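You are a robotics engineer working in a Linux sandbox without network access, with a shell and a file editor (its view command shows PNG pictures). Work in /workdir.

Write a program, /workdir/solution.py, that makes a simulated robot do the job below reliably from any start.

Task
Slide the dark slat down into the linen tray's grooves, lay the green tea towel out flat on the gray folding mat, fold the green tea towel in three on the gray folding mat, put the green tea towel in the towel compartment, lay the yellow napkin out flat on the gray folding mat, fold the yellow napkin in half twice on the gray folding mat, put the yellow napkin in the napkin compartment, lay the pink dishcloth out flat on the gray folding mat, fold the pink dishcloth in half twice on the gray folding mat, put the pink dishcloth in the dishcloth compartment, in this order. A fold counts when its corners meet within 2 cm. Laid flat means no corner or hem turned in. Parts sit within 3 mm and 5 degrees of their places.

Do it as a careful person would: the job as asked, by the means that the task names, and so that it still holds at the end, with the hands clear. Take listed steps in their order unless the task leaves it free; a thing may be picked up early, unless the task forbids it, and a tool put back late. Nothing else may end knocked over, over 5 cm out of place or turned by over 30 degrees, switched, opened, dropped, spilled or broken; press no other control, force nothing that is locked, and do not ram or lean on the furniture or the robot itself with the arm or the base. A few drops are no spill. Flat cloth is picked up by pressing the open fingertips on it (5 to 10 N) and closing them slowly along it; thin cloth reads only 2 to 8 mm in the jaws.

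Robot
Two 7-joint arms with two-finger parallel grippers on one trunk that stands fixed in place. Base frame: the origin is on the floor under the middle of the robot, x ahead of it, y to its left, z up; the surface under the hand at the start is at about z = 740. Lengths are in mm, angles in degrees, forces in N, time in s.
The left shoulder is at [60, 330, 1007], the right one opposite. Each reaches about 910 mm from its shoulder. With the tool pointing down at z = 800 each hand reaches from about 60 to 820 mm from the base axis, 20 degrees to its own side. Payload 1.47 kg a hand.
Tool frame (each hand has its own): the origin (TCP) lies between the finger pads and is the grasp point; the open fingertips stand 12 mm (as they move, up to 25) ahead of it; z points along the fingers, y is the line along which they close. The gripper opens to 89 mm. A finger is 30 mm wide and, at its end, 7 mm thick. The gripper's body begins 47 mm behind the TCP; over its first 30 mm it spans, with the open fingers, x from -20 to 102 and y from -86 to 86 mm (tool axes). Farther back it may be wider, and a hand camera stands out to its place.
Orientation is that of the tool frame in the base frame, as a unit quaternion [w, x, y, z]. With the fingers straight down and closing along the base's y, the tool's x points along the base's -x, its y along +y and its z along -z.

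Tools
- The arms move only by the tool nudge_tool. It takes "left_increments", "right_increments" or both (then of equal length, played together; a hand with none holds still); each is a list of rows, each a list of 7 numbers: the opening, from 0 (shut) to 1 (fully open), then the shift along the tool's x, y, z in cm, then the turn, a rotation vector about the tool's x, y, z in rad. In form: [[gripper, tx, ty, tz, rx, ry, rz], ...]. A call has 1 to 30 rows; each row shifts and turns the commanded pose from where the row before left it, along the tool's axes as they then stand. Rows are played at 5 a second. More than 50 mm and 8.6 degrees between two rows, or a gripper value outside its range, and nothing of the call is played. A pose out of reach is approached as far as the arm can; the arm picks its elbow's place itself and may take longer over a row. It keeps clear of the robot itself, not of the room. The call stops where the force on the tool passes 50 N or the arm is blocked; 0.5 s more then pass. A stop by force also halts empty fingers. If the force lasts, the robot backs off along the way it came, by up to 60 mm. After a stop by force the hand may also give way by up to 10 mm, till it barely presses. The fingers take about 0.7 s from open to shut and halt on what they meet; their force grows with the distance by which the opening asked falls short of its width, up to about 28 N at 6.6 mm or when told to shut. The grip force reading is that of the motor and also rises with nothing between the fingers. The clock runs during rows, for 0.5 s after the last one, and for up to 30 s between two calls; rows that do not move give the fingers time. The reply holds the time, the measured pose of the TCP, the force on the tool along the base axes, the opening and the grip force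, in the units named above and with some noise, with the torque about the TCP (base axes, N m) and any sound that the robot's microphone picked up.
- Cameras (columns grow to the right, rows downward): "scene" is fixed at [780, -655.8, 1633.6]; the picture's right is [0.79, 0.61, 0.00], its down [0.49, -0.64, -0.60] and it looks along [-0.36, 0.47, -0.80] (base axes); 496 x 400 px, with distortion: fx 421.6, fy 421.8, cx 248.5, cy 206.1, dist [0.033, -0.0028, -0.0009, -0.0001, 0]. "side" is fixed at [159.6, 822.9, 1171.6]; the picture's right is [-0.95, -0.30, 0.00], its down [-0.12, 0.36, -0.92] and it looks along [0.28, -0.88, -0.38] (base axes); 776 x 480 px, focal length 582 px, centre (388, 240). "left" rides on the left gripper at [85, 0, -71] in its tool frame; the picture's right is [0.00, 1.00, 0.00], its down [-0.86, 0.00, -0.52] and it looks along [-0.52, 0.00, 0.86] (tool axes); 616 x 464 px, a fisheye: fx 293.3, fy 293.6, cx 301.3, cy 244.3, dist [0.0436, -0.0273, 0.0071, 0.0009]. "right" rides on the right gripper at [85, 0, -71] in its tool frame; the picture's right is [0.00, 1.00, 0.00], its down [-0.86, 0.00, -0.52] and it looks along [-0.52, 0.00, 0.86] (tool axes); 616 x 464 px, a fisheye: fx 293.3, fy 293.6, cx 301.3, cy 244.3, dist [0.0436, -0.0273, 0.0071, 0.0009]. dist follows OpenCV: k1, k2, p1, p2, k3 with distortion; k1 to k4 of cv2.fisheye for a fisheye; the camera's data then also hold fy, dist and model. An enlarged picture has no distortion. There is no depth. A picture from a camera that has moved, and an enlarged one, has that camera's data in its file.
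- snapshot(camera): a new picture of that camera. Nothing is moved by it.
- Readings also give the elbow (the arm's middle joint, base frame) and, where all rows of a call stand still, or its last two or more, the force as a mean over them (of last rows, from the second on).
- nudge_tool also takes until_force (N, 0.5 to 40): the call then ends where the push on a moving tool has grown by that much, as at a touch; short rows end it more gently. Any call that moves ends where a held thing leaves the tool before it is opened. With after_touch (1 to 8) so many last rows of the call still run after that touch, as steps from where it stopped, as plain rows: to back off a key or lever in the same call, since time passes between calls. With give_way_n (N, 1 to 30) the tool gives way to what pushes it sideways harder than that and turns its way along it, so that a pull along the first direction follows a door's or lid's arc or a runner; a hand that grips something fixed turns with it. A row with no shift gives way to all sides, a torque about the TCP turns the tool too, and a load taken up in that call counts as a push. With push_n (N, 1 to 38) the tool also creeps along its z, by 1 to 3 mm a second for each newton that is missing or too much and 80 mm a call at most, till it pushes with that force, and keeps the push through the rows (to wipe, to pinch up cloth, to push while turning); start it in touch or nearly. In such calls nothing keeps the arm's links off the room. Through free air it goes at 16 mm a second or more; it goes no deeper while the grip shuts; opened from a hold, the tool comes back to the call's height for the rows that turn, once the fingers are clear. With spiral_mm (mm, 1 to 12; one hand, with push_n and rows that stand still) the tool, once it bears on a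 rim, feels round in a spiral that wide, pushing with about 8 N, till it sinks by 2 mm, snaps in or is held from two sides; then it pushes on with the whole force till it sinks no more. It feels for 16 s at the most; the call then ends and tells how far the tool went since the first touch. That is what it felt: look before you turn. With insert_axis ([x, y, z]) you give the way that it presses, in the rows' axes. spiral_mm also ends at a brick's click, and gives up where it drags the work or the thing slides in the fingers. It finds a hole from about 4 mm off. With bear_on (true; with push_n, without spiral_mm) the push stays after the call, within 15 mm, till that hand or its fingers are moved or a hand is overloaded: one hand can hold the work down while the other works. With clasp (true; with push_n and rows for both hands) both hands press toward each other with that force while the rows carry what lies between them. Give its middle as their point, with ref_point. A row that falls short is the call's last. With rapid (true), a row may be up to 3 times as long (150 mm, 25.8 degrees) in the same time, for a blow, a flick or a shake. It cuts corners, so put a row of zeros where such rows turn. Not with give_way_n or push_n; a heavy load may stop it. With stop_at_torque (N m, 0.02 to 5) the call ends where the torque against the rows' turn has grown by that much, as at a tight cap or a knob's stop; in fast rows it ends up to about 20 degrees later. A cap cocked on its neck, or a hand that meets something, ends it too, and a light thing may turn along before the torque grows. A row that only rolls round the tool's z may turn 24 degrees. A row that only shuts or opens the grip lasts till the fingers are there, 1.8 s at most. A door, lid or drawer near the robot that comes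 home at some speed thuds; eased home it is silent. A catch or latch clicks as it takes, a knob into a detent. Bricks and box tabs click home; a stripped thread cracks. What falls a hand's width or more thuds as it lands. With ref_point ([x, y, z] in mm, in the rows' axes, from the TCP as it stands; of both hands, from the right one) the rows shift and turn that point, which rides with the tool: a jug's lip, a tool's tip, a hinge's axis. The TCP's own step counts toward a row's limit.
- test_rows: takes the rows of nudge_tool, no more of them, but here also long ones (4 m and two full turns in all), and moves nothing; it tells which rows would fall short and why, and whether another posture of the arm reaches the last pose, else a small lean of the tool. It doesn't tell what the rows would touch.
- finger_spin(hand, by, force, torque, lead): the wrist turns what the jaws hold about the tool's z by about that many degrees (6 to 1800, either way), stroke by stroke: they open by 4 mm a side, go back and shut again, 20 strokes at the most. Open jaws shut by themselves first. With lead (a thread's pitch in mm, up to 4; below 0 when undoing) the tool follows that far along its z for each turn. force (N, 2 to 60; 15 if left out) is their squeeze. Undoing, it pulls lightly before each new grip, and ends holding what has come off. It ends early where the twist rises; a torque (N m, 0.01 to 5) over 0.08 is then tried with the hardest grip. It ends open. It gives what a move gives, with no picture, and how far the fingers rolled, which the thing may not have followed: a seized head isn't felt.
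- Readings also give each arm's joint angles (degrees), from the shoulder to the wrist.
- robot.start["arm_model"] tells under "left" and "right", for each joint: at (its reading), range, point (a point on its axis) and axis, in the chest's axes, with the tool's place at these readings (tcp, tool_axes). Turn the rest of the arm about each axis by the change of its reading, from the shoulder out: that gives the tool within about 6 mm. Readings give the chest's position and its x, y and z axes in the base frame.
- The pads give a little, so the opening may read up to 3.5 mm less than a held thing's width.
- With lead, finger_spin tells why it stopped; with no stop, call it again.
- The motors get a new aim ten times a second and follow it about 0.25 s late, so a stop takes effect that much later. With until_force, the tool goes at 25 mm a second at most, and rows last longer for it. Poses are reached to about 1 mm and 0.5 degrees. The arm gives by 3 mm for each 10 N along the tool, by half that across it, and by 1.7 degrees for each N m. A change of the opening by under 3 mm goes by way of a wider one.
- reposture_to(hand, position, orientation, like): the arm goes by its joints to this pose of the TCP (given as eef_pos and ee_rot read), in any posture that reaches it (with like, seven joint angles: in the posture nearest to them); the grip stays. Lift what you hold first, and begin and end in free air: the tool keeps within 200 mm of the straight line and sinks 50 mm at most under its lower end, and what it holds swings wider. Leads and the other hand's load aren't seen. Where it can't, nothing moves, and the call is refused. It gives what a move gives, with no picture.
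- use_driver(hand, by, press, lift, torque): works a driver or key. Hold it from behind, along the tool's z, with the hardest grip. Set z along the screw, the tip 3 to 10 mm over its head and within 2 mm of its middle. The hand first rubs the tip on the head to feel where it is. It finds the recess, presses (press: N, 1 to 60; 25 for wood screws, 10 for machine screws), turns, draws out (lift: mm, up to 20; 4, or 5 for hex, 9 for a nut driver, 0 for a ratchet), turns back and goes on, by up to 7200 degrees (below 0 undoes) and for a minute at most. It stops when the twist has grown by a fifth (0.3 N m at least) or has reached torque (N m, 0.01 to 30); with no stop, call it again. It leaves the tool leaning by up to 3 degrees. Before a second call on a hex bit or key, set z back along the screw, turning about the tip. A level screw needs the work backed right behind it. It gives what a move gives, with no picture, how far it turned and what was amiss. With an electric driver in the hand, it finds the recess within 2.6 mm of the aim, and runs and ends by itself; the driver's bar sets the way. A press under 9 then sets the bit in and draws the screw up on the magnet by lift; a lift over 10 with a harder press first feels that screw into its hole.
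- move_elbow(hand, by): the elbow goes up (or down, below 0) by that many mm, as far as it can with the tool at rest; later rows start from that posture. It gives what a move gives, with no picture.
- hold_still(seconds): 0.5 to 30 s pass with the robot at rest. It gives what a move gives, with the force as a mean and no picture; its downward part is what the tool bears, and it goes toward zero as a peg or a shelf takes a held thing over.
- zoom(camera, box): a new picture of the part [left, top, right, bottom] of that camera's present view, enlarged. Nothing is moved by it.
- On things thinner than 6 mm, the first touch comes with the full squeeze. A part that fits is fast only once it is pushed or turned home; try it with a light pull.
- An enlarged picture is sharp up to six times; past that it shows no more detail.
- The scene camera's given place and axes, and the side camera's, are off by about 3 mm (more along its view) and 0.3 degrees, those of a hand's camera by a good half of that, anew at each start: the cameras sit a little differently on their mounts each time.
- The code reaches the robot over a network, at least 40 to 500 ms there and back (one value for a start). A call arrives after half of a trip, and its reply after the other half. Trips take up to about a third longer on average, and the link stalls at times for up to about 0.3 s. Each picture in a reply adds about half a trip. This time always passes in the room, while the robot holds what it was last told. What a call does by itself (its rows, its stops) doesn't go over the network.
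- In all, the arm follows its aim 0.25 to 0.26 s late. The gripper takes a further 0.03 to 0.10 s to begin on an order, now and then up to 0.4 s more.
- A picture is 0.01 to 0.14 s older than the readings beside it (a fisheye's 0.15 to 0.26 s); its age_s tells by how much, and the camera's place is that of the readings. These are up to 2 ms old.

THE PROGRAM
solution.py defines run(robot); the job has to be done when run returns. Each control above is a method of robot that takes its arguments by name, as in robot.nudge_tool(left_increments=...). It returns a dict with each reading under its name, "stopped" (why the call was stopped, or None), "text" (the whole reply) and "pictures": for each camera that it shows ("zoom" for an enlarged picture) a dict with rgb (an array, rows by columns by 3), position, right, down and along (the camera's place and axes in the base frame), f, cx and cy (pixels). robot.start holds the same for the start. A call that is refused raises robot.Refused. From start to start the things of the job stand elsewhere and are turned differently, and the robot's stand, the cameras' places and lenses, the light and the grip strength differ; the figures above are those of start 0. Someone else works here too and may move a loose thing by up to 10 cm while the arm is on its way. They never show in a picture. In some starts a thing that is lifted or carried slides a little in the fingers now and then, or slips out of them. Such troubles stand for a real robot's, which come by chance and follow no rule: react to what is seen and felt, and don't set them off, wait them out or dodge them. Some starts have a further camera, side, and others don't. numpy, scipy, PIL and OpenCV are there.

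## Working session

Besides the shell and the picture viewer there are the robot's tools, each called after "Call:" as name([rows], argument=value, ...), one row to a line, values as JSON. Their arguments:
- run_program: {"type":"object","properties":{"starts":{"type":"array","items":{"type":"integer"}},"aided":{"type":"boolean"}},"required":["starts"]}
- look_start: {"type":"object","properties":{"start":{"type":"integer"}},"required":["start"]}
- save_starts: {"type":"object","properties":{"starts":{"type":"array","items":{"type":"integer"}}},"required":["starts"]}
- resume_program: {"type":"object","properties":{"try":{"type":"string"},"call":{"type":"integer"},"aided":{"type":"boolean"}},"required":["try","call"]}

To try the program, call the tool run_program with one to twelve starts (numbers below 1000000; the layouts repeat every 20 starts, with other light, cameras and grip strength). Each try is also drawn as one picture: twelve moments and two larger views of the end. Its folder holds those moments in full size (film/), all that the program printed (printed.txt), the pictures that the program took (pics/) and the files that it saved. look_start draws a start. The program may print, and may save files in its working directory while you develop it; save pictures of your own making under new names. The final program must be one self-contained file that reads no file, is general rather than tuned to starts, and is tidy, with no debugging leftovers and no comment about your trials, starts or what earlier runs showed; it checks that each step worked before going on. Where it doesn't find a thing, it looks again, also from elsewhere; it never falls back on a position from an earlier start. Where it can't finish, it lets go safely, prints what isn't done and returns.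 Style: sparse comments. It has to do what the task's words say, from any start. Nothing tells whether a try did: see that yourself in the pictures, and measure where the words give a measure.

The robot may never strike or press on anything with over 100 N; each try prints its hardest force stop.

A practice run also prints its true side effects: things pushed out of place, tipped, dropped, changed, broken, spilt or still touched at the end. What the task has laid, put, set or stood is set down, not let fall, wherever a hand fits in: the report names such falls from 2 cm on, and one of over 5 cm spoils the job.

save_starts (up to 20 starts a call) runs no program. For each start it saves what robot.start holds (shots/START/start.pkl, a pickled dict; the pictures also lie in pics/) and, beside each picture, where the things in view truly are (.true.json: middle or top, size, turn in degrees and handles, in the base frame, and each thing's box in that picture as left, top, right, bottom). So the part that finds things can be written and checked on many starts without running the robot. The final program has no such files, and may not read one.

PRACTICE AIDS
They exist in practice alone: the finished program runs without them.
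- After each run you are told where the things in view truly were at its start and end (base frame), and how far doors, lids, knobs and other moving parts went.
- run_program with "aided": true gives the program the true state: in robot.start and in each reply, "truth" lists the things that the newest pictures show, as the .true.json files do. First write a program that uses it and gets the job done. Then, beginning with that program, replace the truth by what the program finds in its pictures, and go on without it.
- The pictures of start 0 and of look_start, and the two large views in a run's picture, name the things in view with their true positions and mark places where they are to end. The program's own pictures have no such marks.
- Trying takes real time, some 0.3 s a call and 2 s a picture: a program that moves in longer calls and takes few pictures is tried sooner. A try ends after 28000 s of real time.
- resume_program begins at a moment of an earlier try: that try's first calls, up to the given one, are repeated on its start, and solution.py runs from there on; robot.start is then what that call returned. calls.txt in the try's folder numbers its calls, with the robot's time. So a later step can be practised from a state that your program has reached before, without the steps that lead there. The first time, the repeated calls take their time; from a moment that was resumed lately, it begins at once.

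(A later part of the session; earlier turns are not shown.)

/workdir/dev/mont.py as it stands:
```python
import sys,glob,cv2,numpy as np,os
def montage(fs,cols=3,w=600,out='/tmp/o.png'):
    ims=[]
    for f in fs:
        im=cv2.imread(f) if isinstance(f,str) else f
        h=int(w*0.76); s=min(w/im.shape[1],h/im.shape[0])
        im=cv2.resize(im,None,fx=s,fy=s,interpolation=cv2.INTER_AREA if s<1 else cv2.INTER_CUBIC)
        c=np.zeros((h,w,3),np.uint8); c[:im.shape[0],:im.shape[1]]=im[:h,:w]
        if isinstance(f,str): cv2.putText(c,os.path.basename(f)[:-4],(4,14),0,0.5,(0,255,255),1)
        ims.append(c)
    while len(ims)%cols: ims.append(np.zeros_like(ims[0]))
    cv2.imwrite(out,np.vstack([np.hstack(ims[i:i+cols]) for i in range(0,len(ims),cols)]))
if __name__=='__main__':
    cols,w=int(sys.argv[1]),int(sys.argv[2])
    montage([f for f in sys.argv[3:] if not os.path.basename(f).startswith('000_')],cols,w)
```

```bash
cd /workdir; cat dev/e8.py
```

```text
SIZE={'green':(416,270),'yellow':(260,260),'pink':(256,256)}
MATC=np.array([401.,-70.])
BOX={'green':np.array([652.,-314.]),'yellow':np.array([652.,-53.]),'pink':np.array([652.,131.])}
W0=44.
class Job:
    def __init__(s,robot,var):
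        s.robot=robot; s.rig=Rig(robot); s.var=var
        s.white={}; s.sc=s.rig.snapshot('scene'); s.n=0
    def plan(s,h,box,z,res=1.):
        p=s.rig.snapshot(h)
        if h not in s.white: s.white[h]=white_of(p)
        return Plan(p,clear_part(p,s.rig.aim[h].w),s.white[h],box,z,res)
    def park(s,h): return Pose(400,SIDE[h]*330-40,980,SIDE[h]*180,w=s.rig.aim[h].w)
    def over(s,h,xy,z=1040): return Pose(xy[0]-70,xy[1],z,SIDE[h]*180,12,0,89)
    def look(s,name,h='right',xy=MATC):
        s.rig.travel({h:reaching(h,s.over(h,xy)),OTHER[h]:s.park(OTHER[h])},rest=1)
        pl=s.plan(h,(xy[0]-200,xy[0]+260,xy[1]-340,xy[1]+340),745)
        for g in HANDS: s.rig.tidy_arm(g)
        sh=Shape(pl,pl.cloth_mask(name)); q=sh.quad=Quad(sh)
        s.im=np.clip(pl.rgb,0,255).astype(np.uint8)[:,:,::-1].copy(); s.pl=pl
        log('LOOK',s.n,name,'area',sh.area,sh.whole,'quad',q.lengths.round(),'misfit %.1f'%q.misfit,q.centre.round(),[(t.at.round().tolist(),round(t.angle),t.runs) for t in sh.tips])
        return sh
    def save(s,pts,txt=''):
        im=s.im.copy()
        for i,q in enumerate(pts): cv2.circle(im,tuple(int(v) for v in s.pl.cell(q)[::-1]),7,(0,0,255),2)
        cv2.putText(im,txt,(5,40),0,1,(255,0,0),2)
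        cv2.imwrite('top%02d.png'%s.n,im); s.n+=1
    def scene(s,xy,z=820,r=75):
        u,v=project(s.sc,[xy[0],xy[1],z])
        s.robot.zoom(camera='scene',box=[int(max(u-r,0)),int(max(v-r*.8,0)),int(min(u+r,495)),int(min(v+r*.8,399))])
    def floor(s,xy):
        if xy[0]>566 and -480<xy[1]<220: return 746.
        return MAT_Z if (abs(xy[0]-MATC[0])<145+10 and abs(xy[1]-MATC[1])<250+10) else TABLE_Z
    def press(s,low,force,hover=True):
        rig=s.rig
        if hover: rig.travel({h:g.but(up=90) for h,g in low.items()})
        rig.go({h:[g.but(up=12),g.but(up=-1)] for h,g in low.items()},step=[45,7],rest=2)
        for k in range(3):
            f={h:rig.force(h)[2] for h in low}
            if min(f.values())>2: break
            rig.go({h:rig.aim[h].but(up=-2 if f[h]<=2 else 0) for h in low},rest=2)
        for h in low:
            m=rig.measured(h); r=heading(m.yaw)
            log('PRESS',h,'F %.1f M %.2f leanerr %.2f'%(rig.force(h)[2],np.array(rig.last[h+'_moment'][:2])@r,(m.lean-rig.aim[h].lean)@perp(r)))
        return {h:rig.aim[h].but(up=0.3*(rig.force(h)[2]-force)) for h in low}
    def pinch(s,grips,layers=1,push=None):
        rig=s.rig
        low={h:g.but(z=s.floor(g.xy)+tip_lead(g.w)+sag(g)+(layers+1)/2) for h,g in grips.items()}
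        for attempt in range(2):
            a=s.press(low,9,not attempt); n=5 if push is not None else 4
            def rows(p):
                at=lambda k:p.xy+(push*(p.w/2*min(k,n)/n+1.2*(k>n)) if push is not None else heading(p.yaw)*1.5*(k%2))
                return [p.but(xy=at(k),w=p.w*max(1-(k-1)/n,0),up=tip_lead(p.w*max(1-k/n,0))-tip_lead(p.w)+0.8*(k>n)) for k in range(1,n+2)]
            rig.go({h:rows(p) for h,p in a.items()},rest=1)
            log('PINCH',[(h,rig.width(h)) for h in low])
            low={h:g.but(w=g.w+10) for h,g in low.items() if rig.width(h)<0.7}
            if not low: return
            log('EMPTY',list(low))
            rig.go({h:g.but(up=12) for h,g in low.items()},rest=1)
        raise Setback('empty pinch')
    def held(s,hands):
        if min(s.rig.width(h) for h in hands)<0.6: raise Setback('lost')
    def course(s,way,length,hold,front):
        """start and end of the held line for a lay along way; front = cloth ahead of the held line"""
        f=heading(way); hang=length-front; end=MATC+[0,25]+f*(length/2-front)
        if abs(wrap(way))<1: return np.array([205.,end[1]]),end
        if abs(wrap(way))>179: return np.array([585.,end[1]]),end
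        end[0]=min(end[0],526-hold.gap/2)
        return end-f*(hang+45),end
    def lay(s,hold,start,end,way,hang,z=MAT_Z,lean=0,back=0,top=7):
        f=heading(way)
        P=lambda c,h,**k:hold.poses(c,z+h,way,**k)
        if start[0]<230: st=[P(start,hang+25,lean=(-25,0)),P(start,hang-45,lean=(-25,0))]
        elif start[0]>570: st=[P(start,hang+60),P(start+f*15,hang-10)]
        else: st=[P(start,hang+22),P(start+f*70,hang-30)]
        s.rig.go(st[0],rest=1); s.held(hold.hands)
        last={h:p.but(up=sag(p)) for h,p in P(end-f*back,top,lean=-f*lean,level=True).items()}
        s.rig.go(track(st[1],P(end-f*(35 if not back else 0),30 if not back else 38,lean=-f*lean),last),step=[35,40,20 if not back else 12])
    def spread(s,hands,way,w,layers=1,on=0):
        rig=s.rig; f=heading(way)
        ps={h:rig.aim[h].but(z=s.floor(rig.aim[h].xy)+sag(rig.aim[h])+layers-1) for h in hands}
        rig.go(ps,step=5,rest=2)
        ps={h:p.but(up=0.3*(rig.force(h)[2]-6)) for h,p in ps.items()}
        n=5
        rig.go({h:[p.but(xy=p.xy+f*(w/2*k/n),w=w*(k-1)/n,up=tip_lead(w*k/n)) for k in range(1,n+1)]+[p.but(xy=p.xy+f*(w/2+1.5+on*k/3),w=w,up=tip_lead(w)) for k in range(4 if on else 1)]+[p.but(xy=p.xy+f*(w/2+2+on),w=w,up=15),p.but(xy=p.xy+f*(w/2+2+on),w=w,up=80)] for h,p in ps.items()})
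    def sweep(s,hands,way,layers,far=36):
        rig=s.rig; f=heading(way)
        ps={h:rig.aim[h].but(z=s.floor(rig.aim[h].xy)+sag(rig.aim[h])+3+1.5*layers) for h in hands}
        rig.go({h:[p.but(xy=p.xy+f*2,w=12),p.but(xy=p.xy+f*8,w=24),p.but(xy=p.xy+f*20,w=24),p.but(xy=p.xy+f*far,w=24,up=2),p.but(xy=p.xy+f*(far+3),w=24,up=20),p.but(xy=p.xy+f*far,w=24,up=80)] for h,p in ps.items()})
    def one(s,h,spot,way,goals):
        hold=Hold({h:spot},way); hold.suit(goals); return hold
    def drag(s,name,h,t):
        rig=s.rig; sg=SIDE[h]; hang=math.hypot(*SIZE[name])-30
        end=MATC-[0,sg*min(hang/2-15,205)]
        hold=s.one(h,t.at+t.inward*26,bearing(-t.inward),[(end,-90*sg)])
        s.save(hold.spots.values(),'drag')
        if h=='left': rig.travel({'right':s.park('right').but(y=-520)})
        s.pinch(s.off_tray(hold.grips(36)))
        rig.go(hold.poses(hold.centre,MAT_Z+hang*.6,hold.way))
        s.trail(name,hold)
    def trail(s,name,hold):
        h=hold.hands[0]; sg=SIDE[h]; hang=math.hypot(*SIZE[name])-30
        end=MATC-[0,sg*min(hang/2-15,205)]
        s.lay(hold,end+[0,sg*(hang+(50 if hang<400 else 10))],end,-90*sg,hang); s.spread([h],-90*sg,44)
    def overlap(s,p):
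        r=heading(p.yaw); c=p.xy-np.tan(np.radians(p.lean))*40
        return -1 if not -510<p.y<255 else max(c[0],p.x)+abs(r[0])*15+abs(r[1])*(p.w/2+12)-551
    def off_tray(s,poses): return {h:p.but(x=p.x-max(s.overlap(p),0)) for h,p in poses.items()}
    @staticmethod
    def corner(t): return math.exp(-((t.angle-90)/22)**2)*min(1,min(t.runs)/50)
    def choose(s,sh,name):
        L,W=SIZE[name]; out=[]; N=len(sh.line); C=s.corner; v=s.var
        def spot(t,edge,m): return t.at+edge*20+perp(edge)*np.sign(perp(edge)@t.inward)*m
        for a in sh.tips:
            if C(a)<0.3: continue
            for k,way in enumerate((1,-1)):
                n=min(a.runs[k]-40,L-20)
                if n<130: continue
                i=a.index+way*n; e=unit(sh.line[(i+way*12)%N]-sh.line[(i-way*12)%N]); inn=perp(e)*way
                out.append((C(a)*(0.8+0.7*n/W),[spot(a,a.edges[k],25),sh.line[i%N]+inn*25],[bearing(a.edges[k]),bearing(e)],bearing(-perp(a.edges[k])*way),'hem',False))
            for b in sh.tips:
                d=dist(a.at,b.at)
                if d<130 or d>1.1*L or C(a)<C(b) or C(b)<0.25: continue
                u=unit(b.at-a.at); ka=int(np.argmax([e@u for e in a.edges])); kb=int(np.argmin([e@u for e in b.edges]))
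                way=1 if ka==0 else -1
                n=((b.index-a.index)*way)%N; part=sh.span(a.index,a.index+n*way)
                dev=np.abs((part-a.at)@perp(u)).max()
                fit=math.exp(-(min(abs(n/L-1),abs(n/W-1))/.1)**2)*math.exp(-(dev/25)**2)
                between=sum(C(t)>0.5 and 0<((t.index-a.index)*way)%N<n for t in sh.tips)
                sc=math.sqrt(C(a)*C(b))*(1.7+2*fit-0.9*(between>0)); fine=fit>0.5
                m=v['m'] if fine else 25
                if fine and s.led is not None and heading(s.led)@(-perp(u)*way)>-0.7: sc-=0.9
                out.append((sc,[spot(a,a.edges[ka],m),spot(b,b.edges[kb],m)],[bearing(a.edges[ka]),bearing(b.edges[kb])],bearing(-perp(u)*way),'pair %.1f'%fit,fine))
        best=(0.4,None)
        for sc,pts,ridges,way,kind,fine in sorted(out,key=lambda o:-o[0])[:6]:
            if sc<best[0] or min(p[0] for p in pts)<248: continue
            for hold in Hold.pairs(pts,way,ridges):
                across=90+hold.flip
                for goal in ([across] if hold.gap>290 else [90] if fine and v['lean'] else [-90,90]+[across]*(L==W)):
                    goals=[(c,goal) for c in s.course(goal,W if goal==across else L,hold,40)]
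                    if L>W and goal!=across: goals=[(c,across) for c in s.course(across,W,hold,40)]+goals
                    val=sc-(hold.suit(goals)+(15 if goal==0 else 30 if goal==180 else 0)*(L==W))/100
                    if val>best[0] and max(map(s.overlap,hold.grips(v['w'] if fine else 38).values()))<14:
                        best=(val,hold,dict(hold.base),goal,fine,'%.2f %s'%(sc,kind))
        if best[1]: best[1].base=best[2]
        return best
    def two(s,name,sh):
        rig=s.rig; L,W=SIZE[name]; v=s.var
        best=s.choose(sh,name)
        if not best[1]:
            t=max([t for t in sh.tips if 245<t.at[0]+t.inward[0]*28<515],key=s.corner); s.led=None
            return s.drag(name,'left' if t.at[1]>-70 else 'right',t)
        _,hold,_,way,fine,txt=best; s.led=None
        s.save(hold.spots.values(),txt+' w%d'%way+(' '+v['tag'] if fine else ''))
        w,m=(v['w'],v['m']) if fine else (38,25); push=fine and m<w/2
        s.pinch(s.off_tray(hold.grips(w,3 if push else 0)),1,-heading(hold.way) if push else None)
        z=MAT_Z+W*0.8; across=90+hold.flip
        c=np.array([395.,np.clip(hold.centre[1],-120,10)])
        w0=way if L==W else across if abs(hold.line-90)<=60 else hold.way
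        rig.go(track(hold.poses(hold.centre,MAT_Z+70,hold.way),hold.poses(c,z,w0,gap=hold.gap-4)))
        s.held(HANDS)
        far=math.hypot(L,W) if L>W and w0==across else 300
        why=rig.move(hold.poses(c,z,w0,gap=max(far,hold.gap+20)),step=6,until_force=2.5)
        hold.gap=dist(rig.aim['left'].xy,rig.aim['right'].xy)-3
        if not why and L>W and w0!=across:
            w0=across; rig.go(hold.poses(MATC,z+50,w0))
            why=rig.move(hold.poses(MATC,z+50,w0,gap=math.hypot(L,W)),step=6,until_force=2.5)
            hold.gap=dist(rig.aim['left'].xy,rig.aim['right'].xy)-3
        log('STRETCH',round(hold.gap),bool(why),rig.width('left'),rig.width('right'))
        s.held(HANDS)
        if L==W and hold.gap>280:
            h='left' if rig.aim['left'].x>rig.aim['right'].x-50 else 'right'; o=OTHER[h]
            rig.go(hold.poses(c,MAT_Z+330,w0,gap=200))
            rig.go({o:rig.aim[o].but(w=40,up=3)},rest=2); rig.travel({o:s.park(o).but(y=SIDE[o]*500,z=1050)})
            one=Hold({h:rig.aim[h].xy},-90*SIDE[h]); one.base[h]=rig.aim[h].yaw-one.line
            return s.trail(name,one)
        if hold.gap>290: way=across
        length=W if way==across else L; front=m+w/2; back=v['back'] if fine and way!=0 else 0
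        start,end=s.course(way,length,hold,front)
        if way==0: end[0]=min(end[0],551-w-4-12-2)
        s.lay(hold,start,end,way,length-front+3,lean=v['lean'] if fine else 0,back=back,top=v['top'] if fine else 7)
        f=heading(way); s.led=way
        if fine and v['top']>7:
            rig.go({h:[p.but(xy=p.xy+f*4,w=40),p.but(xy=p.xy+f*14,w=50),p.but(xy=p.xy+f*16,w=50,up=80)] for h,p in rig.aim.items()})
        else: s.spread(HANDS,way,w+4,on=back*1.3)
    def slide(s,sh,way,far):
        c=sh.quad.facing(way); u=unit(c[1]-c[0]); f=-perp(u)
        pts=[c[0]+u*28-f*20,c[1]-u*28-f*20]; best=(math.inf,)
        for hold in Hold.pairs(pts,bearing(f)):
            best=min(best,(hold.suit([(hold.centre+f*far,bearing(f))],False),hold),key=lambda o:o[0])
        if best[0]==math.inf: raise Setback('no slide')
        hold=best[1]; s.save(pts,'slide')
        low={h:g.but(z=MAT_Z+sag(g)+1) for h,g in s.off_tray(hold.grips(8,level=False)).items()}
        a=s.press(low,6)
        s.rig.go({h:[p,p.but(xy=p.xy+f*far),p.but(xy=p.xy+f*far,up=12),p.but(xy=p.xy+f*far,up=80)] for h,p in a.items()},step=[9,16,15,45])
    def closeup(s,at):
        s.rig.travel({'right':Pose(at[0]-20,at[1],800,-180,0,0,89)},rest=1)
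        p=s.rig.snapshot('right'); u,v=project(p,[*at,745])
        s.robot.zoom(camera='right',box=[int(u-80),int(v-60),int(u+80),int(v+60)])
    def iron(s,sh):
        rig=s.rig; q=sh.quad
        k=max(q.corners,key=lambda c:np.linalg.norm(sh.line-c,axis=1).min()); out=unit(k-q.centre)
        tip=sh.line[np.argmin(np.abs((sh.line-k)@perp(out))+0.2*np.linalg.norm(sh.line-k,axis=1))]
        s.save([tip],'iron'); s.closeup(tip)
        yaw=-180+wrap(bearing(out)+90+180-20,180)+20; w=62.
        p=s.press({'right':Pose(*(tip-out*42),MAT_Z+1,yaw,w=0)},12)['right']
        rig.go({'right':[p]+[p.but(xy=p.xy+out*w/2*i/7,w=w*(i-1)/7,up=tip_lead(w*i/7)) for i in range(1,8)]+[p.but(xy=p.xy+out*(w/2+1.5),w=w,up=tip_lead(w)),p.but(xy=p.xy+out*w/2,w=w,up=40)]})
        s.closeup(tip)
    def flat(s,name,sh):
        L,W=SIZE[name]; l=np.sort(sh.quad.lengths); tol=13
        return sh.quad.misfit<9 and l[0]>W-tol and l[2]>L-tol
    def flatten(s,name,h,xy):
        t0=s.rig.last['time_s']; L,W=SIZE[name]; s.led=None
        sh=s.look(name,h,xy)
        t=max([t for t in sh.tips if name!='green' or t.at[0]<425],key=lambda t:s.corner(t))
        try: s.drag(name,h,t)
        except Setback as e: s.recover(e)
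        slid=False; flats=0
        for k in range(10):
            sh=s.look(name); late=s.rig.last['time_s']-t0
            ok=s.flat(name,sh); flats+=ok
            if ok: log('FLAT',k,round(late))
            if ok and (late>85 or flats>1) or late>125 and sh.area>0.88*L*W and sh.quad.misfit<14: return sh
            if late>160: break
            try:
                if not ok and not slid and s.led in(-90,90) and sh.area>0.85*L*W:
                    slid=True; room=(sh.quad.centre[1]-MATC[1])*s.led/90
                    s.slide(sh,s.led+180,float(np.clip(room+70,55,90)) if L==W else 55)
                else: slid=False; s.two(name,sh)
            except Setback as e: s.recover(e)
        s.save([],'not flat')
    def recover(s,e):
        log('SETBACK',e); print(str(e)[:60])
        s.rig.move({h:[p.but(w=40),p.but(w=40,z=max(p.z,900))] for h,p in s.rig.aim.items()})
    def both(s,pts,way,goals):
        return min(Hold.pairs(pts,way),key=lambda hold:hold.suit(goals))
    def halve(s,name,sh,side):
        c=sh.quad.facing(side); w=W0
        a,b=(c[0]+c[3])/2,(c[1]+c[2])/2; u=unit(b-a); half=(dist(c[0],c[3])+dist(c[1],c[2]))/4
        way=side; f=heading(way); end=MATC+f*(half/2-w/2); start=end-f*(half-w/2+60)
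        hold=s.both([a+u*20,b-u*20],bearing(u)-90,[(start,way),(end,way)])
        s.save(hold.spots.values(),'halve')
        s.pinch(s.off_tray(hold.grips(w)))
        s.rig.go(hold.poses(hold.centre,MAT_Z+half,hold.way))
        s.lay(hold,start,end,way,half-w/2,lean=s.var['flean'])
        s.sweep(HANDS,way,2)
    def edge(s,sh,side):
        c=sh.quad.facing(side); f=-perp(unit(c[1]-c[0])); mid=(c[0]+c[1])/2
        near=sh.line[np.abs((sh.line-mid)@perp(f))<16]
        return mid+f*((near-mid)@f).max(),f,(dist(c[0],c[3])+dist(c[1],c[2]))/2,c
    def second(s,name,sh,side):
        at,f,length,c=s.edge(sh,side); o=s.var['o']; w=o+6; h='right'; rig=s.rig
        g=f if s.var['classic'] else heading(-90)
        hold=s.one(h,at-f*(o-w/2),bearing(f),[(MATC,bearing(g))]); s.save(hold.spots.values(),'second')
        s.pinch(hold.grips(w,3.5),2,-f)
        P=lambda q,z,l=0:hold.poses(q,MAT_Z+z,bearing(g),lean=l*g)
        if s.var['classic']:
            a=rig.aim[h].xy; b=(c[2]+c[3])/2+f*o*0.8; R=dist(a,b)/2
            rig.go(track(*[P((a+b)/2+f*R*math.cos(t),9+0.85*R*math.sin(t),15*t/3.14) for t in np.linspace(0.4,math.pi,8)]))
            s.scene(b,760,42)
            s.sweep([h],bearing(-f),4,far=o+10)
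        else:
            hang=length-o; T=MATC+g*length/4; a=T-g*(hang-3); b=T-g*o; R=dist(a,b)/2
            rig.go(hold.poses(hold.centre-f*hang*.7,MAT_Z+hang*.8,hold.way))
            rig.go(P(T+g*60,hang+20),rest=1); s.held([h])
            rig.go(track(P(T-g*35,hang-35),P(a+g*25,35),P(a,22)),step=[35,40,20]); s.scene(MATC,760,60)
            rig.go(track(*[P((a+b)/2-g*R*math.cos(t),9+13*(1-t/3.14)+1.0*R*math.sin(t)) for t in np.linspace(0.4,math.pi,8)]))
            s.scene(b,760,42)
            s.spread([h],bearing(g),o+4,3)
        return bearing(-g) if not s.var['classic'] else bearing(f)
    def zfold(s,name,sh,way):
        c=sh.quad.facing(way); w=W0; k=1/3+0.006
        a,b=c[3]+(c[0]-c[3])*k,c[2]+(c[1]-c[2])*k; u=unit(b-a); f=-perp(u); third=(dist(c[0],c[3])+dist(c[1],c[2]))/6
        hold=s.both([a+u*20,b-u*20],bearing(f),[((c[0]+c[1])/2-f*26,bearing(f))]); s.save(hold.spots.values(),'Z')
        goal=(c[0]+c[1])/2-f*(w/2+4); crease=hold.centre+f*third
        s.pinch(s.off_tray(hold.grips(w)))
        R=third-w/2; g=bearing(f); P=lambda q,z,l=0:hold.poses(q,MAT_Z+z,g,lean=-f*l)
        s.rig.go(track(P(hold.centre+f*25,60),P(crease-f*20,R+12),P(crease+f*10,R+12)),rest=1)
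        s.rig.go(track(P(crease+f*R*0.5,R*0.8),P(crease+f*R*0.85,R*0.4,s.var['flean']),P(goal,8,s.var['flean'])),step=25)
        s.sweep(HANDS,g,3)
    def stow(s,name,sh,side,way,layers):
        at,f,length,c=s.edge(sh,side); o=s.var['so']; w=o+6
        h='left' if name=='pink' else 'right'
        g=heading(way); hang=length-o; end=BOX[name]+g*(hang-length/2)
        hold=s.one(h,at-f*(o-w/2),bearing(f),[(end,way)]); s.save(hold.spots.values(),'stow')
        if h=='left': s.rig.travel({'right':s.park('right')})
        s.pinch(hold.grips(w,2+layers*0.8),layers,-f)
        s.rig.go(hold.poses(hold.centre-f*hang*.8,MAT_Z+hang+30,hold.way))
        start=end-g*(hang+45); P=lambda q,z:hold.poses(q,746+z,way)
        s.rig.go(P(start,hang+65),rest=1); s.held([h]); s.scene(start,746+hang*.7+50,60)
        s.rig.go(track(P(start+g*20,hang+10),P(end-g*30,45),P(end,10)),step=25)
        s.spread([h],way,o,layers)
        s.look(name,h,BOX[name]-[60,0]); s.save([],'end'); s.scene(BOX[name],750,45)
    def shot(s,cam,tag):
        r=s.robot.snapshot(camera=cam)
        log('TRUTH',tag,cam,[{k:v for k,v in t.items() if k!='box'} for t in r.get('truth',[]) if 'slat' in t['name'] or 'tray' in t['name']])
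        return r
    def slat(s,dx,dy):
        rig=s.rig
        rig.travel({'right':reaching('right',s.over('right',(480,-440),1000)),'left':reaching('left',s.over('left',(620,80),1000))},rest=1)
        s.shot('left','survey'); r=s.shot('right','survey')
        for h in HANDS: rig.tidy_arm(h)
        for k in range(3):
            t=[t for t in r['truth'] if t['name']=='dark slat'][0]; yaw=-270+wrap(t['yaw'],180)
            g=Pose(*t['centre'][:2],764,yaw,*(-8*heading(yaw)),30); g=g.but(xy=g.xy+g.lean/8*3.4)
            rig.travel({'right':g.but(z=850),'left':Pose(600,330,900,90,0,-40,89)},rest=1)
            r=s.shot('right','hover'); u=[t for t in r['truth'] if t['name']=='dark slat'][0]
            if dist(u['centre'],t['centre'])<3: break
            print('moved')
        rig.go({'right':[g.but(up=40),g]},step=[45,15],rest=1); log('AT',rig.force('right'))
        rig.go({'right':g.but(w=0)},rest=1); log('GRIP',rig.width('right'),rig.force('right'))
        s.shot('right','gripped'); g=g.but(w=0)
        goal=Pose(652+3.4+dx,39+dy,762,-180,8,0,0)
        why=rig.move({'right':[g.but(up=20),g.but(up=70),goal.but(x=goal.x-60,y=-60,up=72),goal.but(up=46)]},step=[10,30,40,30],rest=1)
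        log('CARRIED',why,rig.width('right'),rig.measured('right'))
        s.shot('right','over')
        if why or rig.width('right')<3:
            print('slat lost',np.round(rig.measured('right')[:3]),rig.last['time_s'])
            at=rig.aim['right'].xy
            rig.travel({'right':reaching('right',s.over('right',at,930))},rest=1); s.shot('right','lost'); s.shot('scene','lost')
            rig.travel({'right':reaching('right',s.over('right',at,900).but(yaw=-270,lx=0))},rest=1); s.shot('right','lost')
            return
        s.robot.zoom(camera='right',box=[220,20,390,190]); s.scene((652,39),800,45)
        rig.travel({'left':Pose(640,200,850,90,0,-50,89)},rest=1); s.shot('left','side')
        for k in range(3):
            why=rig.move({'right':[goal.but(up=39),goal.but(up=28),goal.but(up=4),goal.but(up=-3)]},step=[5,2,5,2],until_force=3)
            m=rig.measured('right'); log('INSERT',k,round(m.z,1),rig.force('right'),rig.last['right_moment'],np.round(m[:4],1))
            print('insert',k,dx,dy,round(m.z-762,1))
            if m.z<768: break
            s.shot('right','stuck'); s.shot('left','stuck')
            if k==0: goal=goal.but(x=goal.x-dx,y=goal.y-dy)
            else: goal=goal.but(x=goal.x+1.3*np.sign(rig.last['right_moment'][1]))
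            rig.go({'right':[rig.aim['right'].but(z=762+42),goal.but(up=42)]})
        p=rig.aim['right']
        rig.go({'right':[p.but(w=30),p.but(w=30,up=2),p.but(w=30,up=90)]},rest=1); s.shot('right','done'); s.shot('left','done')
def run(robot):
    x=[t for t in robot.start['truth'] if t['name']=='dark slat'][0]['centre'][:2]
    idx=[[469,-489],[500,-452],[499,-445],[469,-459],[481,-468],[477,-496],[486,-482],[476,-466],[491,-445],[457,-454],[485,-435],[491,-431]].index(x)
    G,Y,K=('green','right',(380,-400)),('yellow','left',(400,300)),('pink','left',(520,340))
    V=dict(A=dict(w=32,m=20,back=0,lean=0,top=7),B=dict(w=34,m=10,back=0,lean=0,top=7),C=dict(w=38,m=31,back=25,lean=0,top=7),
           D=dict(w=36,m=22,back=0,lean=25,top=16),E=dict(w=34,m=19,back=0,lean=25,top=7))
    (name,h,xy),tag,flean,classic,o,so=[(G,'A',0,0,0,36),(Y,'A',0,0,36,36),(K,'B',0,0,36,44),(G,'B',20,0,0,44),(Y,'C',20,1,36,44),(K,'A',20,1,26,36),(G,'C',20,0,0,30),(Y,'B',20,1,24,30),(K,'D',20,0,28,30),(Y,'D',0,0,28,44),(Y,'E',20,0,36,36),(K,'C',0,1,34,40)][idx]
    j=Job(robot,dict(V[tag],tag=tag,flean=flean,classic=classic,o=o,so=so))
    try: j.slat(*[(0,0),(0,0),(1.5,0),(-1.5,0),(3,0),(-3,0),(0,2),(0,-3),(0,0),(0,0),(1,1.5),(-1,-1.5)][idx])
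    except Setback as e: j.recover(e)
    try:
        sh=j.flatten(name,h,xy)
        if not sh: return
        if name=='green':
            j.zfold(name,sh,-90)
            j.stow(name,j.look(name),0 if idx else 180,-90,3)
        else:
            j.halve(name,sh,0 if classic else -90)
            side=j.second(name,j.look(name),90 if classic else 180)
            j.stow(name,j.look(name),side,0,4)
    except Setback as e:
        j.recover(e); j.look(name); j.save([],'failed')
```

```bash
cd /workdir; for s in 0 1 2 3 4 5 6 7 8 9 10 11; do echo "== $s"; grep -E "^(INSERT|GRIP|CARRIED)" runs/012_start$s/log.txt | cut -c1-170; grep -E "^TRUTH (gripped|over|stuck right|done right)" runs/012_start$s/log.txt | sed -E "s/\{'name': 'slat stand[^}]*\}//" | cut -c1-60 >/dev/null; done; grep -E "^TRUTH" runs/012_start4/log.txt | cut -c1-600; ls runs/012_start4/pics | head -40
```

```text
== 0
GRIP 7.8 [-0.29  0.15  0.  ]
CARRIED None 7.8 Pose(x=np.float64(654.1435160967759), y=np.float64(38.596546122270034), z=np.float64(809.3452253188275), yaw=np.float64(-180.11493632958752), lx=np.float
INSERT 0 797.3 [-0.7 -0.7  0.4] [0.03, 0.09, -0.02] [ 654.3   38.8  797.3 -180.1]
INSERT 1 796.9 [ 0.  -0.1  0.6] [-0.02, 0.03, -0.05] [ 654.3   38.9  796.9 -180.1]
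INSERT 2 761.8 [ 0.5 -1.1 -0.8] [-0.01, -0.06, -0.01] [ 655.7   39.5  761.8 -180.1]
== 1
GRIP 8.1 [0.06 0.07 0.16]
CARRIED None 8.1 Pose(x=np.float64(653.2920741807922), y=np.float64(38.04814218318204), z=np.float64(807.8379729964652), yaw=np.float64(-180.1148211630018), lx=np.float64
INSERT 0 796.7 [0.3 0.  1.2] [0.02, -0.15, 0.0] [ 654.7   39.   796.7 -180.1]
INSERT 1 761.3 [-0.4 -0.4  1.4] [-0.01, 0.09, -0.01] [ 654.3   38.6  761.3 -180. ]
== 2
GRIP 8.1 [ 0.01  0.04 -0.17]
CARRIED None 8.1 Pose(x=np.float64(655.9435057564456), y=np.float64(38.193092265282964), z=np.float64(807.245224582455), yaw=np.float64(-180.2298724279176), lx=np.float64
INSERT 0 779.5 [-0.1  2.8 -0.9] [0.07, 0.03, 0.02] [ 656.6   38.7  779.5 -180.1]
INSERT 1 796.1 [0.1 0.4 0.9] [0.02, 0.12, 0.01] [ 655.1   38.8  796.1 -180.2]
INSERT 2 762.0 [ 0.4 -0.8  0.8] [-0.02, -0.06, -0.03] [ 656.3   39.   762.  -180.2]
== 3
GRIP 7.8 [0.   0.19 0.34]
CARRIED stopped in row 18 (right hand): the held thing left the tool; the commanded pose is now the measured one 0.0 Pose(x=np.float64(592.5041954965404), y=np.float64(-4
== 4
GRIP 7.9 [-0.01 -0.17  0.16]
CARRIED None 7.9 Pose(x=np.float64(657.9921159587095), y=np.float64(39.89691759882027), z=np.float64(808.0381181886847), yaw=np.float64(-180.0), lx=np.float64(8.024331613
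INSERT 0 797.7 [ 0.2  0.2 -0.4] [0.0, -0.03, 0.02] [ 657.5   39.3  797.7 -180. ]
INSERT 1 798.1 [-0.2 -0.3 -0.3] [-0.02, 0.0, 0.04] [ 654.7   39.3  798.1 -180. ]
INSERT 2 797.5 [ 0.2 -0.1  0.1] [0.02, 0.08, 0.01] [ 654.2   39.5  797.5 -180. ]
== 5
GRIP 8.1 [-0.12  0.03 -0.11]
CARRIED None 8.1 Pose(x=np.float64(650.4402705950635), y=np.float64(40.49000961987028), z=np.float64(807.3449290896685), yaw=np.float64(-180.22964209544045), lx=np.float6
INSERT 0 798.7 [-0.4 -0.2  0.1] [0.04, 0.07, -0.04] [ 651.1   39.8  798.7 -180.2]
INSERT 1 762.9 [0.6 0.7 0.9] [-0.02, -0.02, 0.01] [ 653.8   39.   762.9 -180.2]
== 6
GRIP 7.8 [ 0.06 -0.07  0.01]
CARRIED None 7.8 Pose(x=np.float64(650.4920741807922), y=np.float64(40.64814218318204), z=np.float64(805.2379729964651), yaw=np.float64(-180.1148211630018), lx=np.float64
INSERT 0 797.7 [-0.6 -0.6  1.3] [-0.01, 0.12, 0.03] [ 652.7   40.6  797.7 -180.1]
INSERT 1 798.0 [-0.4  0.3  0.2] [0.02, 0.02, 0.02] [ 652.4   38.6  798.  -180.1]
INSERT 2 797.8 [ 1.2 -0.1  0.1] [-0.01, -0.14, 0.02] [ 655.8   38.5  797.8 -180.1]
== 7
GRIP 8.0 [-0.1  -0.02 -0.12]
CARRIED None 8.0 Pose(x=np.float64(655.2921712928087), y=np.float64(35.845059975662046), z=np.float64(807.2379729964651), yaw=np.float64(-180.1148211630018), lx=np.float6
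INSERT 0 803.3 [-0.3 -0.3  1.8] [-0.02, 0.09, 0.03] [ 655.4   35.4  803.3 -180.1]
INSERT 1 802.4 [ 1.  -0.2  0.8] [0.04, -0.09, -0.02] [ 656.4   38.9  802.4 -180.2]
INSERT 2 767.0 [0.4 0.6 1.5] [-0.02, 0.1, 0.06] [ 654.1   38.9  767.  -180.1]
== 8
GRIP 7.9 [-0.07  0.05 -0.15]
CARRIED None 7.9 Pose(x=np.float64(653.5441215705123), y=np.float64(37.496931060014845), z=np.float64(807.7314010525905), yaw=np.float64(-180.0), lx=np.float64(7.91006472
INSERT 0 762.6 [1.4 0.4 0.4] [0.03, -0.03, -0.02] [ 654.9   38.7  762.6 -180. ]
== 9
GRIP 7.8 [ 0.08 -0.17  0.1 ]
CARRIED None 7.8 Pose(x=np.float64(653.8915617071742), y=np.float64(41.84499121793043), z=np.float64(807.5521940161831), yaw=np.float64(-180.11493632958752), lx=np.float6
INSERT 0 798.1 [-0.3 -0.1  0.1] [0.01, -0.08, -0.03] [ 656.8   40.   798.1 -180.1]
INSERT 1 797.6 [-0.5  0.4 -0.2] [0.01, -0.02, 0.03] [ 656.2   38.8  797.6 -180.1]
INSERT 2 788.5 [ 0.7  1.6 -1.6] [0.0, -0.06, 0.0] [ 653.2   38.9  788.5 -180. ]
== 10
GRIP 7.9 [-0.31  0.06  0.6 ]
CARRIED None 7.9 Pose(x=np.float64(654.7921712928087), y=np.float64(39.345059975662046), z=np.float64(807.2379729964651), yaw=np.float64(-180.1148211630018), lx=np.float6
INSERT 0 799.0 [1.1 0.7 0.2] [0.03, -0.12, -0.01] [ 656.5   40.6  799.  -180.1]
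INSERT 1 771.9 [-0.5  2.3 -0.1] [0.02, -0.05, 0.02] [ 654.6   38.6  771.9 -180. ]
INSERT 2 798.7 [-0.5  0.   0.3] [0.0, 0.11, 0.0] [ 652.9   39.   798.7 -180. ]
== 11
GRIP 7.9 [ 0.21  0.08 -0.05]
CARRIED None 7.9 Pose(x=np.float64(655.8921261258561), y=np.float64(38.20339892397381), z=np.float64(808.8379246781662), yaw=np.float64(-179.88517883699825), lx=np.float6
INSERT 0 795.3 [ 1.   1.1 -1. ] [0.1, -0.1, -0.1] [ 653.8   38.8  795.3 -180. ]
INSERT 1 762.9 [ 2.3  1.  -0.5] [-0.02, 0.06, 0.0] [ 654.    38.8  762.9 -180. ]
TRUTH survey left [{'name': 'dark slat', 'centre': [481.0, -468.0, 773.0], 'size': [8.0, 174.0, 50.0], 'yaw': -5.0, 'tilt': 0, 'foot_top_z': [748.0, 798.0]}, {'name': 'slat stand', 'centre': [481.0, -468.0, 751.0], 'size': [50.0, 110.0, 22.0], 'yaw': -5.0, 'tilt': 0, 'foot_top_z': [740.0, 762.0]}, {'name': 'linen tray', 'centre': [652.0, -130.0, 761.0], 'size': [714.0, 192.0, 42.0], 'yaw': -90.0, 'tilt': 0, 'foot_top_z': [740.0, 782.0]}]
TRUTH survey right [{'name': 'dark slat', 'centre': [481.0, -468.0, 773.0], 'size': [8.0, 174.0, 50.0], 'yaw': -5.0, 'tilt': 0, 'foot_top_z': [748.0, 798.0]}, {'name': 'slat stand', 'centre': [481.0, -468.0, 751.0], 'size': [50.0, 110.0, 22.0], 'yaw': -5.0, 'tilt': 0, 'foot_top_z': [740.0, 762.0]}, {'name': 'linen tray', 'centre': [652.0, -130.0, 761.0], 'size': [714.0, 192.0, 42.0], 'yaw': -90.0, 'tilt': 0, 'foot_top_z': [740.0, 782.0]}]
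TRUTH hover right [{'name': 'dark slat', 'centre': [481.0, -468.0, 773.0], 'size': [8.0, 174.0, 50.0], 'yaw': -5.0, 'tilt': 0, 'foot_top_z': [748.0, 798.0]}, {'name': 'slat stand', 'centre': [481.0, -468.0, 751.0], 'size': [50.0, 110.0, 22.0], 'yaw': -5.0, 'tilt': 0, 'foot_top_z': [740.0, 762.0]}, {'name': 'linen tray', 'centre': [652.0, -130.0, 761.0], 'size': [714.0, 192.0, 42.0], 'yaw': -90.0, 'tilt': 0, 'foot_top_z': [740.0, 782.0]}]
TRUTH gripped right [{'name': 'dark slat', 'centre': [481.0, -468.0, 773.0], 'size': [8.0, 174.0, 50.0], 'yaw': -5.0, 'tilt': 0, 'foot_top_z': [748.0, 798.0]}, {'name': 'slat stand', 'centre': [481.0, -468.0, 751.0], 'size': [50.0, 110.0, 22.0], 'yaw': -5.0, 'tilt': 0, 'foot_top_z': [740.0, 762.0]}, {'name': 'linen tray', 'centre': [652.0, -130.0, 761.0], 'size': [714.0, 192.0, 42.0], 'yaw': -90.0, 'tilt': 0, 'foot_top_z': [740.0, 782.0]}]
TRUTH over right [{'name': 'dark slat', 'centre': [654.0, 40.0, 818.0], 'size': [8.0, 174.0, 50.0], 'yaw': 90.0, 'tilt': 0, 'foot_top_z': [792.0, 843.0]}, {'name': 'linen tray', 'centre': [652.0, -130.0, 761.0], 'size': [714.0, 192.0, 42.0], 'yaw': -90.0, 'tilt': 0, 'foot_top_z': [740.0, 782.0]}]
TRUTH side left [{'name': 'dark slat', 'centre': [653.0, 40.0, 817.0], 'size': [8.0, 174.0, 50.0], 'yaw': 90.0, 'tilt': 0, 'foot_top_z': [792.0, 842.0]}, {'name': 'linen tray', 'centre': [652.0, -130.0, 761.0], 'size': [714.0, 192.0, 42.0], 'yaw': -90.0, 'tilt': 0, 'foot_top_z': [740.0, 782.0]}]
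TRUTH stuck right [{'name': 'dark slat', 'centre': [653.0, 39.0, 807.0], 'size': [8.0, 174.0, 50.0], 'yaw': 90.0, 'tilt': 0, 'foot_top_z': [781.0, 832.0]}, {'name': 'linen tray', 'centre': [652.0, -130.0, 761.0], 'size': [714.0, 192.0, 42.0], 'yaw': -90.0, 'tilt': 0, 'foot_top_z': [740.0, 782.0]}]
TRUTH stuck left [{'name': 'dark slat', 'centre': [653.0, 39.0, 807.0], 'size': [8.0, 174.0, 50.0], 'yaw': 90.0, 'tilt': 0, 'foot_top_z': [781.0, 832.0]}, {'name': 'linen tray', 'centre': [652.0, -130.0, 761.0], 'size': [714.0, 192.0, 42.0], 'yaw': -90.0, 'tilt': 0, 'foot_top_z': [740.0, 782.0]}]
TRUTH stuck right [{'name': 'dark slat', 'centre': [651.0, 39.0, 807.0], 'size': [8.0, 174.0, 50.0], 'yaw': 90.0, 'tilt': 0, 'foot_top_z': [782.0, 832.0]}, {'name': 'linen tray', 'centre': [652.0, -130.0, 761.0], 'size': [714.0, 192.0, 42.0], 'yaw': -90.0, 'tilt': 0, 'foot_top_z': [740.0, 782.0]}]
TRUTH stuck left [{'name': 'dark slat', 'centre': [651.0, 39.0, 807.0], 'size': [8.0, 174.0, 50.0], 'yaw': 90.0, 'tilt': 0, 'foot_top_z': [782.0, 832.0]}, {'name': 'linen tray', 'centre': [652.0, -130.0, 761.0], 'size': [714.0, 192.0, 42.0], 'yaw': -90.0, 'tilt': 0, 'foot_top_z': [740.0, 782.0]}]
TRUTH stuck right [{'name': 'dark slat', 'centre': [650.0, 39.0, 806.0], 'size': [8.0, 174.0, 50.0], 'yaw': 90.0, 'tilt': 0, 'foot_top_z': [781.0, 832.0]}, {'name': 'linen tray', 'centre': [652.0, -130.0, 761.0], 'size': [714.0, 192.0, 42.0], 'yaw': -90.0, 'tilt': 0, 'foot_top_z': [740.0, 782.0]}]
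TRUTH stuck left [{'name': 'dark slat', 'centre': [650.0, 39.0, 807.0], 'size': [8.0, 174.0, 50.0], 'yaw': 90.0, 'tilt': 0, 'foot_top_z': [781.0, 832.0]}, {'name': 'linen tray', 'centre': [652.0, -130.0, 761.0], 'size': [714.0, 192.0, 42.0], 'yaw': -90.0, 'tilt': 0, 'foot_top_z': [740.0, 782.0]}]
TRUTH done right [{'name': 'dark slat', 'centre': [652.0, 39.0, 771.0], 'size': [8.0, 174.0, 50.0], 'yaw': 90.0, 'tilt': 0, 'foot_top_z': [746.0, 796.0]}, {'name': 'linen tray', 'centre': [652.0, -130.0, 761.0], 'size': [714.0, 192.0, 42.0], 'yaw': -90.0, 'tilt': 0, 'foot_top_z': [740.0, 782.0]}]
TRUTH done left [{'name': 'dark slat', 'centre': [652.0, 39.0, 771.0], 'size': [8.0, 174.0, 50.0], 'yaw': 90.0, 'tilt': 0, 'foot_top_z': [746.0, 796.0]}, {'name': 'linen tray', 'centre': [652.0, -130.0, 761.0], 'size': [714.0, 192.0, 42.0], 'yaw': -90.0, 'tilt': 0, 'foot_top_z': [740.0, 782.0]}]
000_left.json
000_left.png
000_right.json
000_right.png
000_scene.json
000_scene.png
000_side.json
000_side.png
001_scene.json
001_scene.png
003_left.json
003_left.png
004_right.json
004_right.png
007_right.json
007_right.png
010_right.json
010_right.png
013_right.json
013_right.png
014_zoom.json
014_zoom.png
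015_zoom.json
015_zoom.png
017_left.json
017_left.png
019_right.json
019_right.png
020_left.json
020_left.png
024_right.json
024_right.png
025_left.json
025_left.png
029_right.json
029_right.png
030_left.json
030_left.png
033_right.json
033_right.png
```

```bash
cd /workdir; d=runs/012_start4/pics; python3 dev/mont.py 3 616 $d/003_left.png $d/004_right.png $d/007_right.png $d/010_right.png $d/013_right.png $d/014_zoom.png $d/017_left.png $d/019_right.png $d/020_left.png
```

```text
(no output)
```

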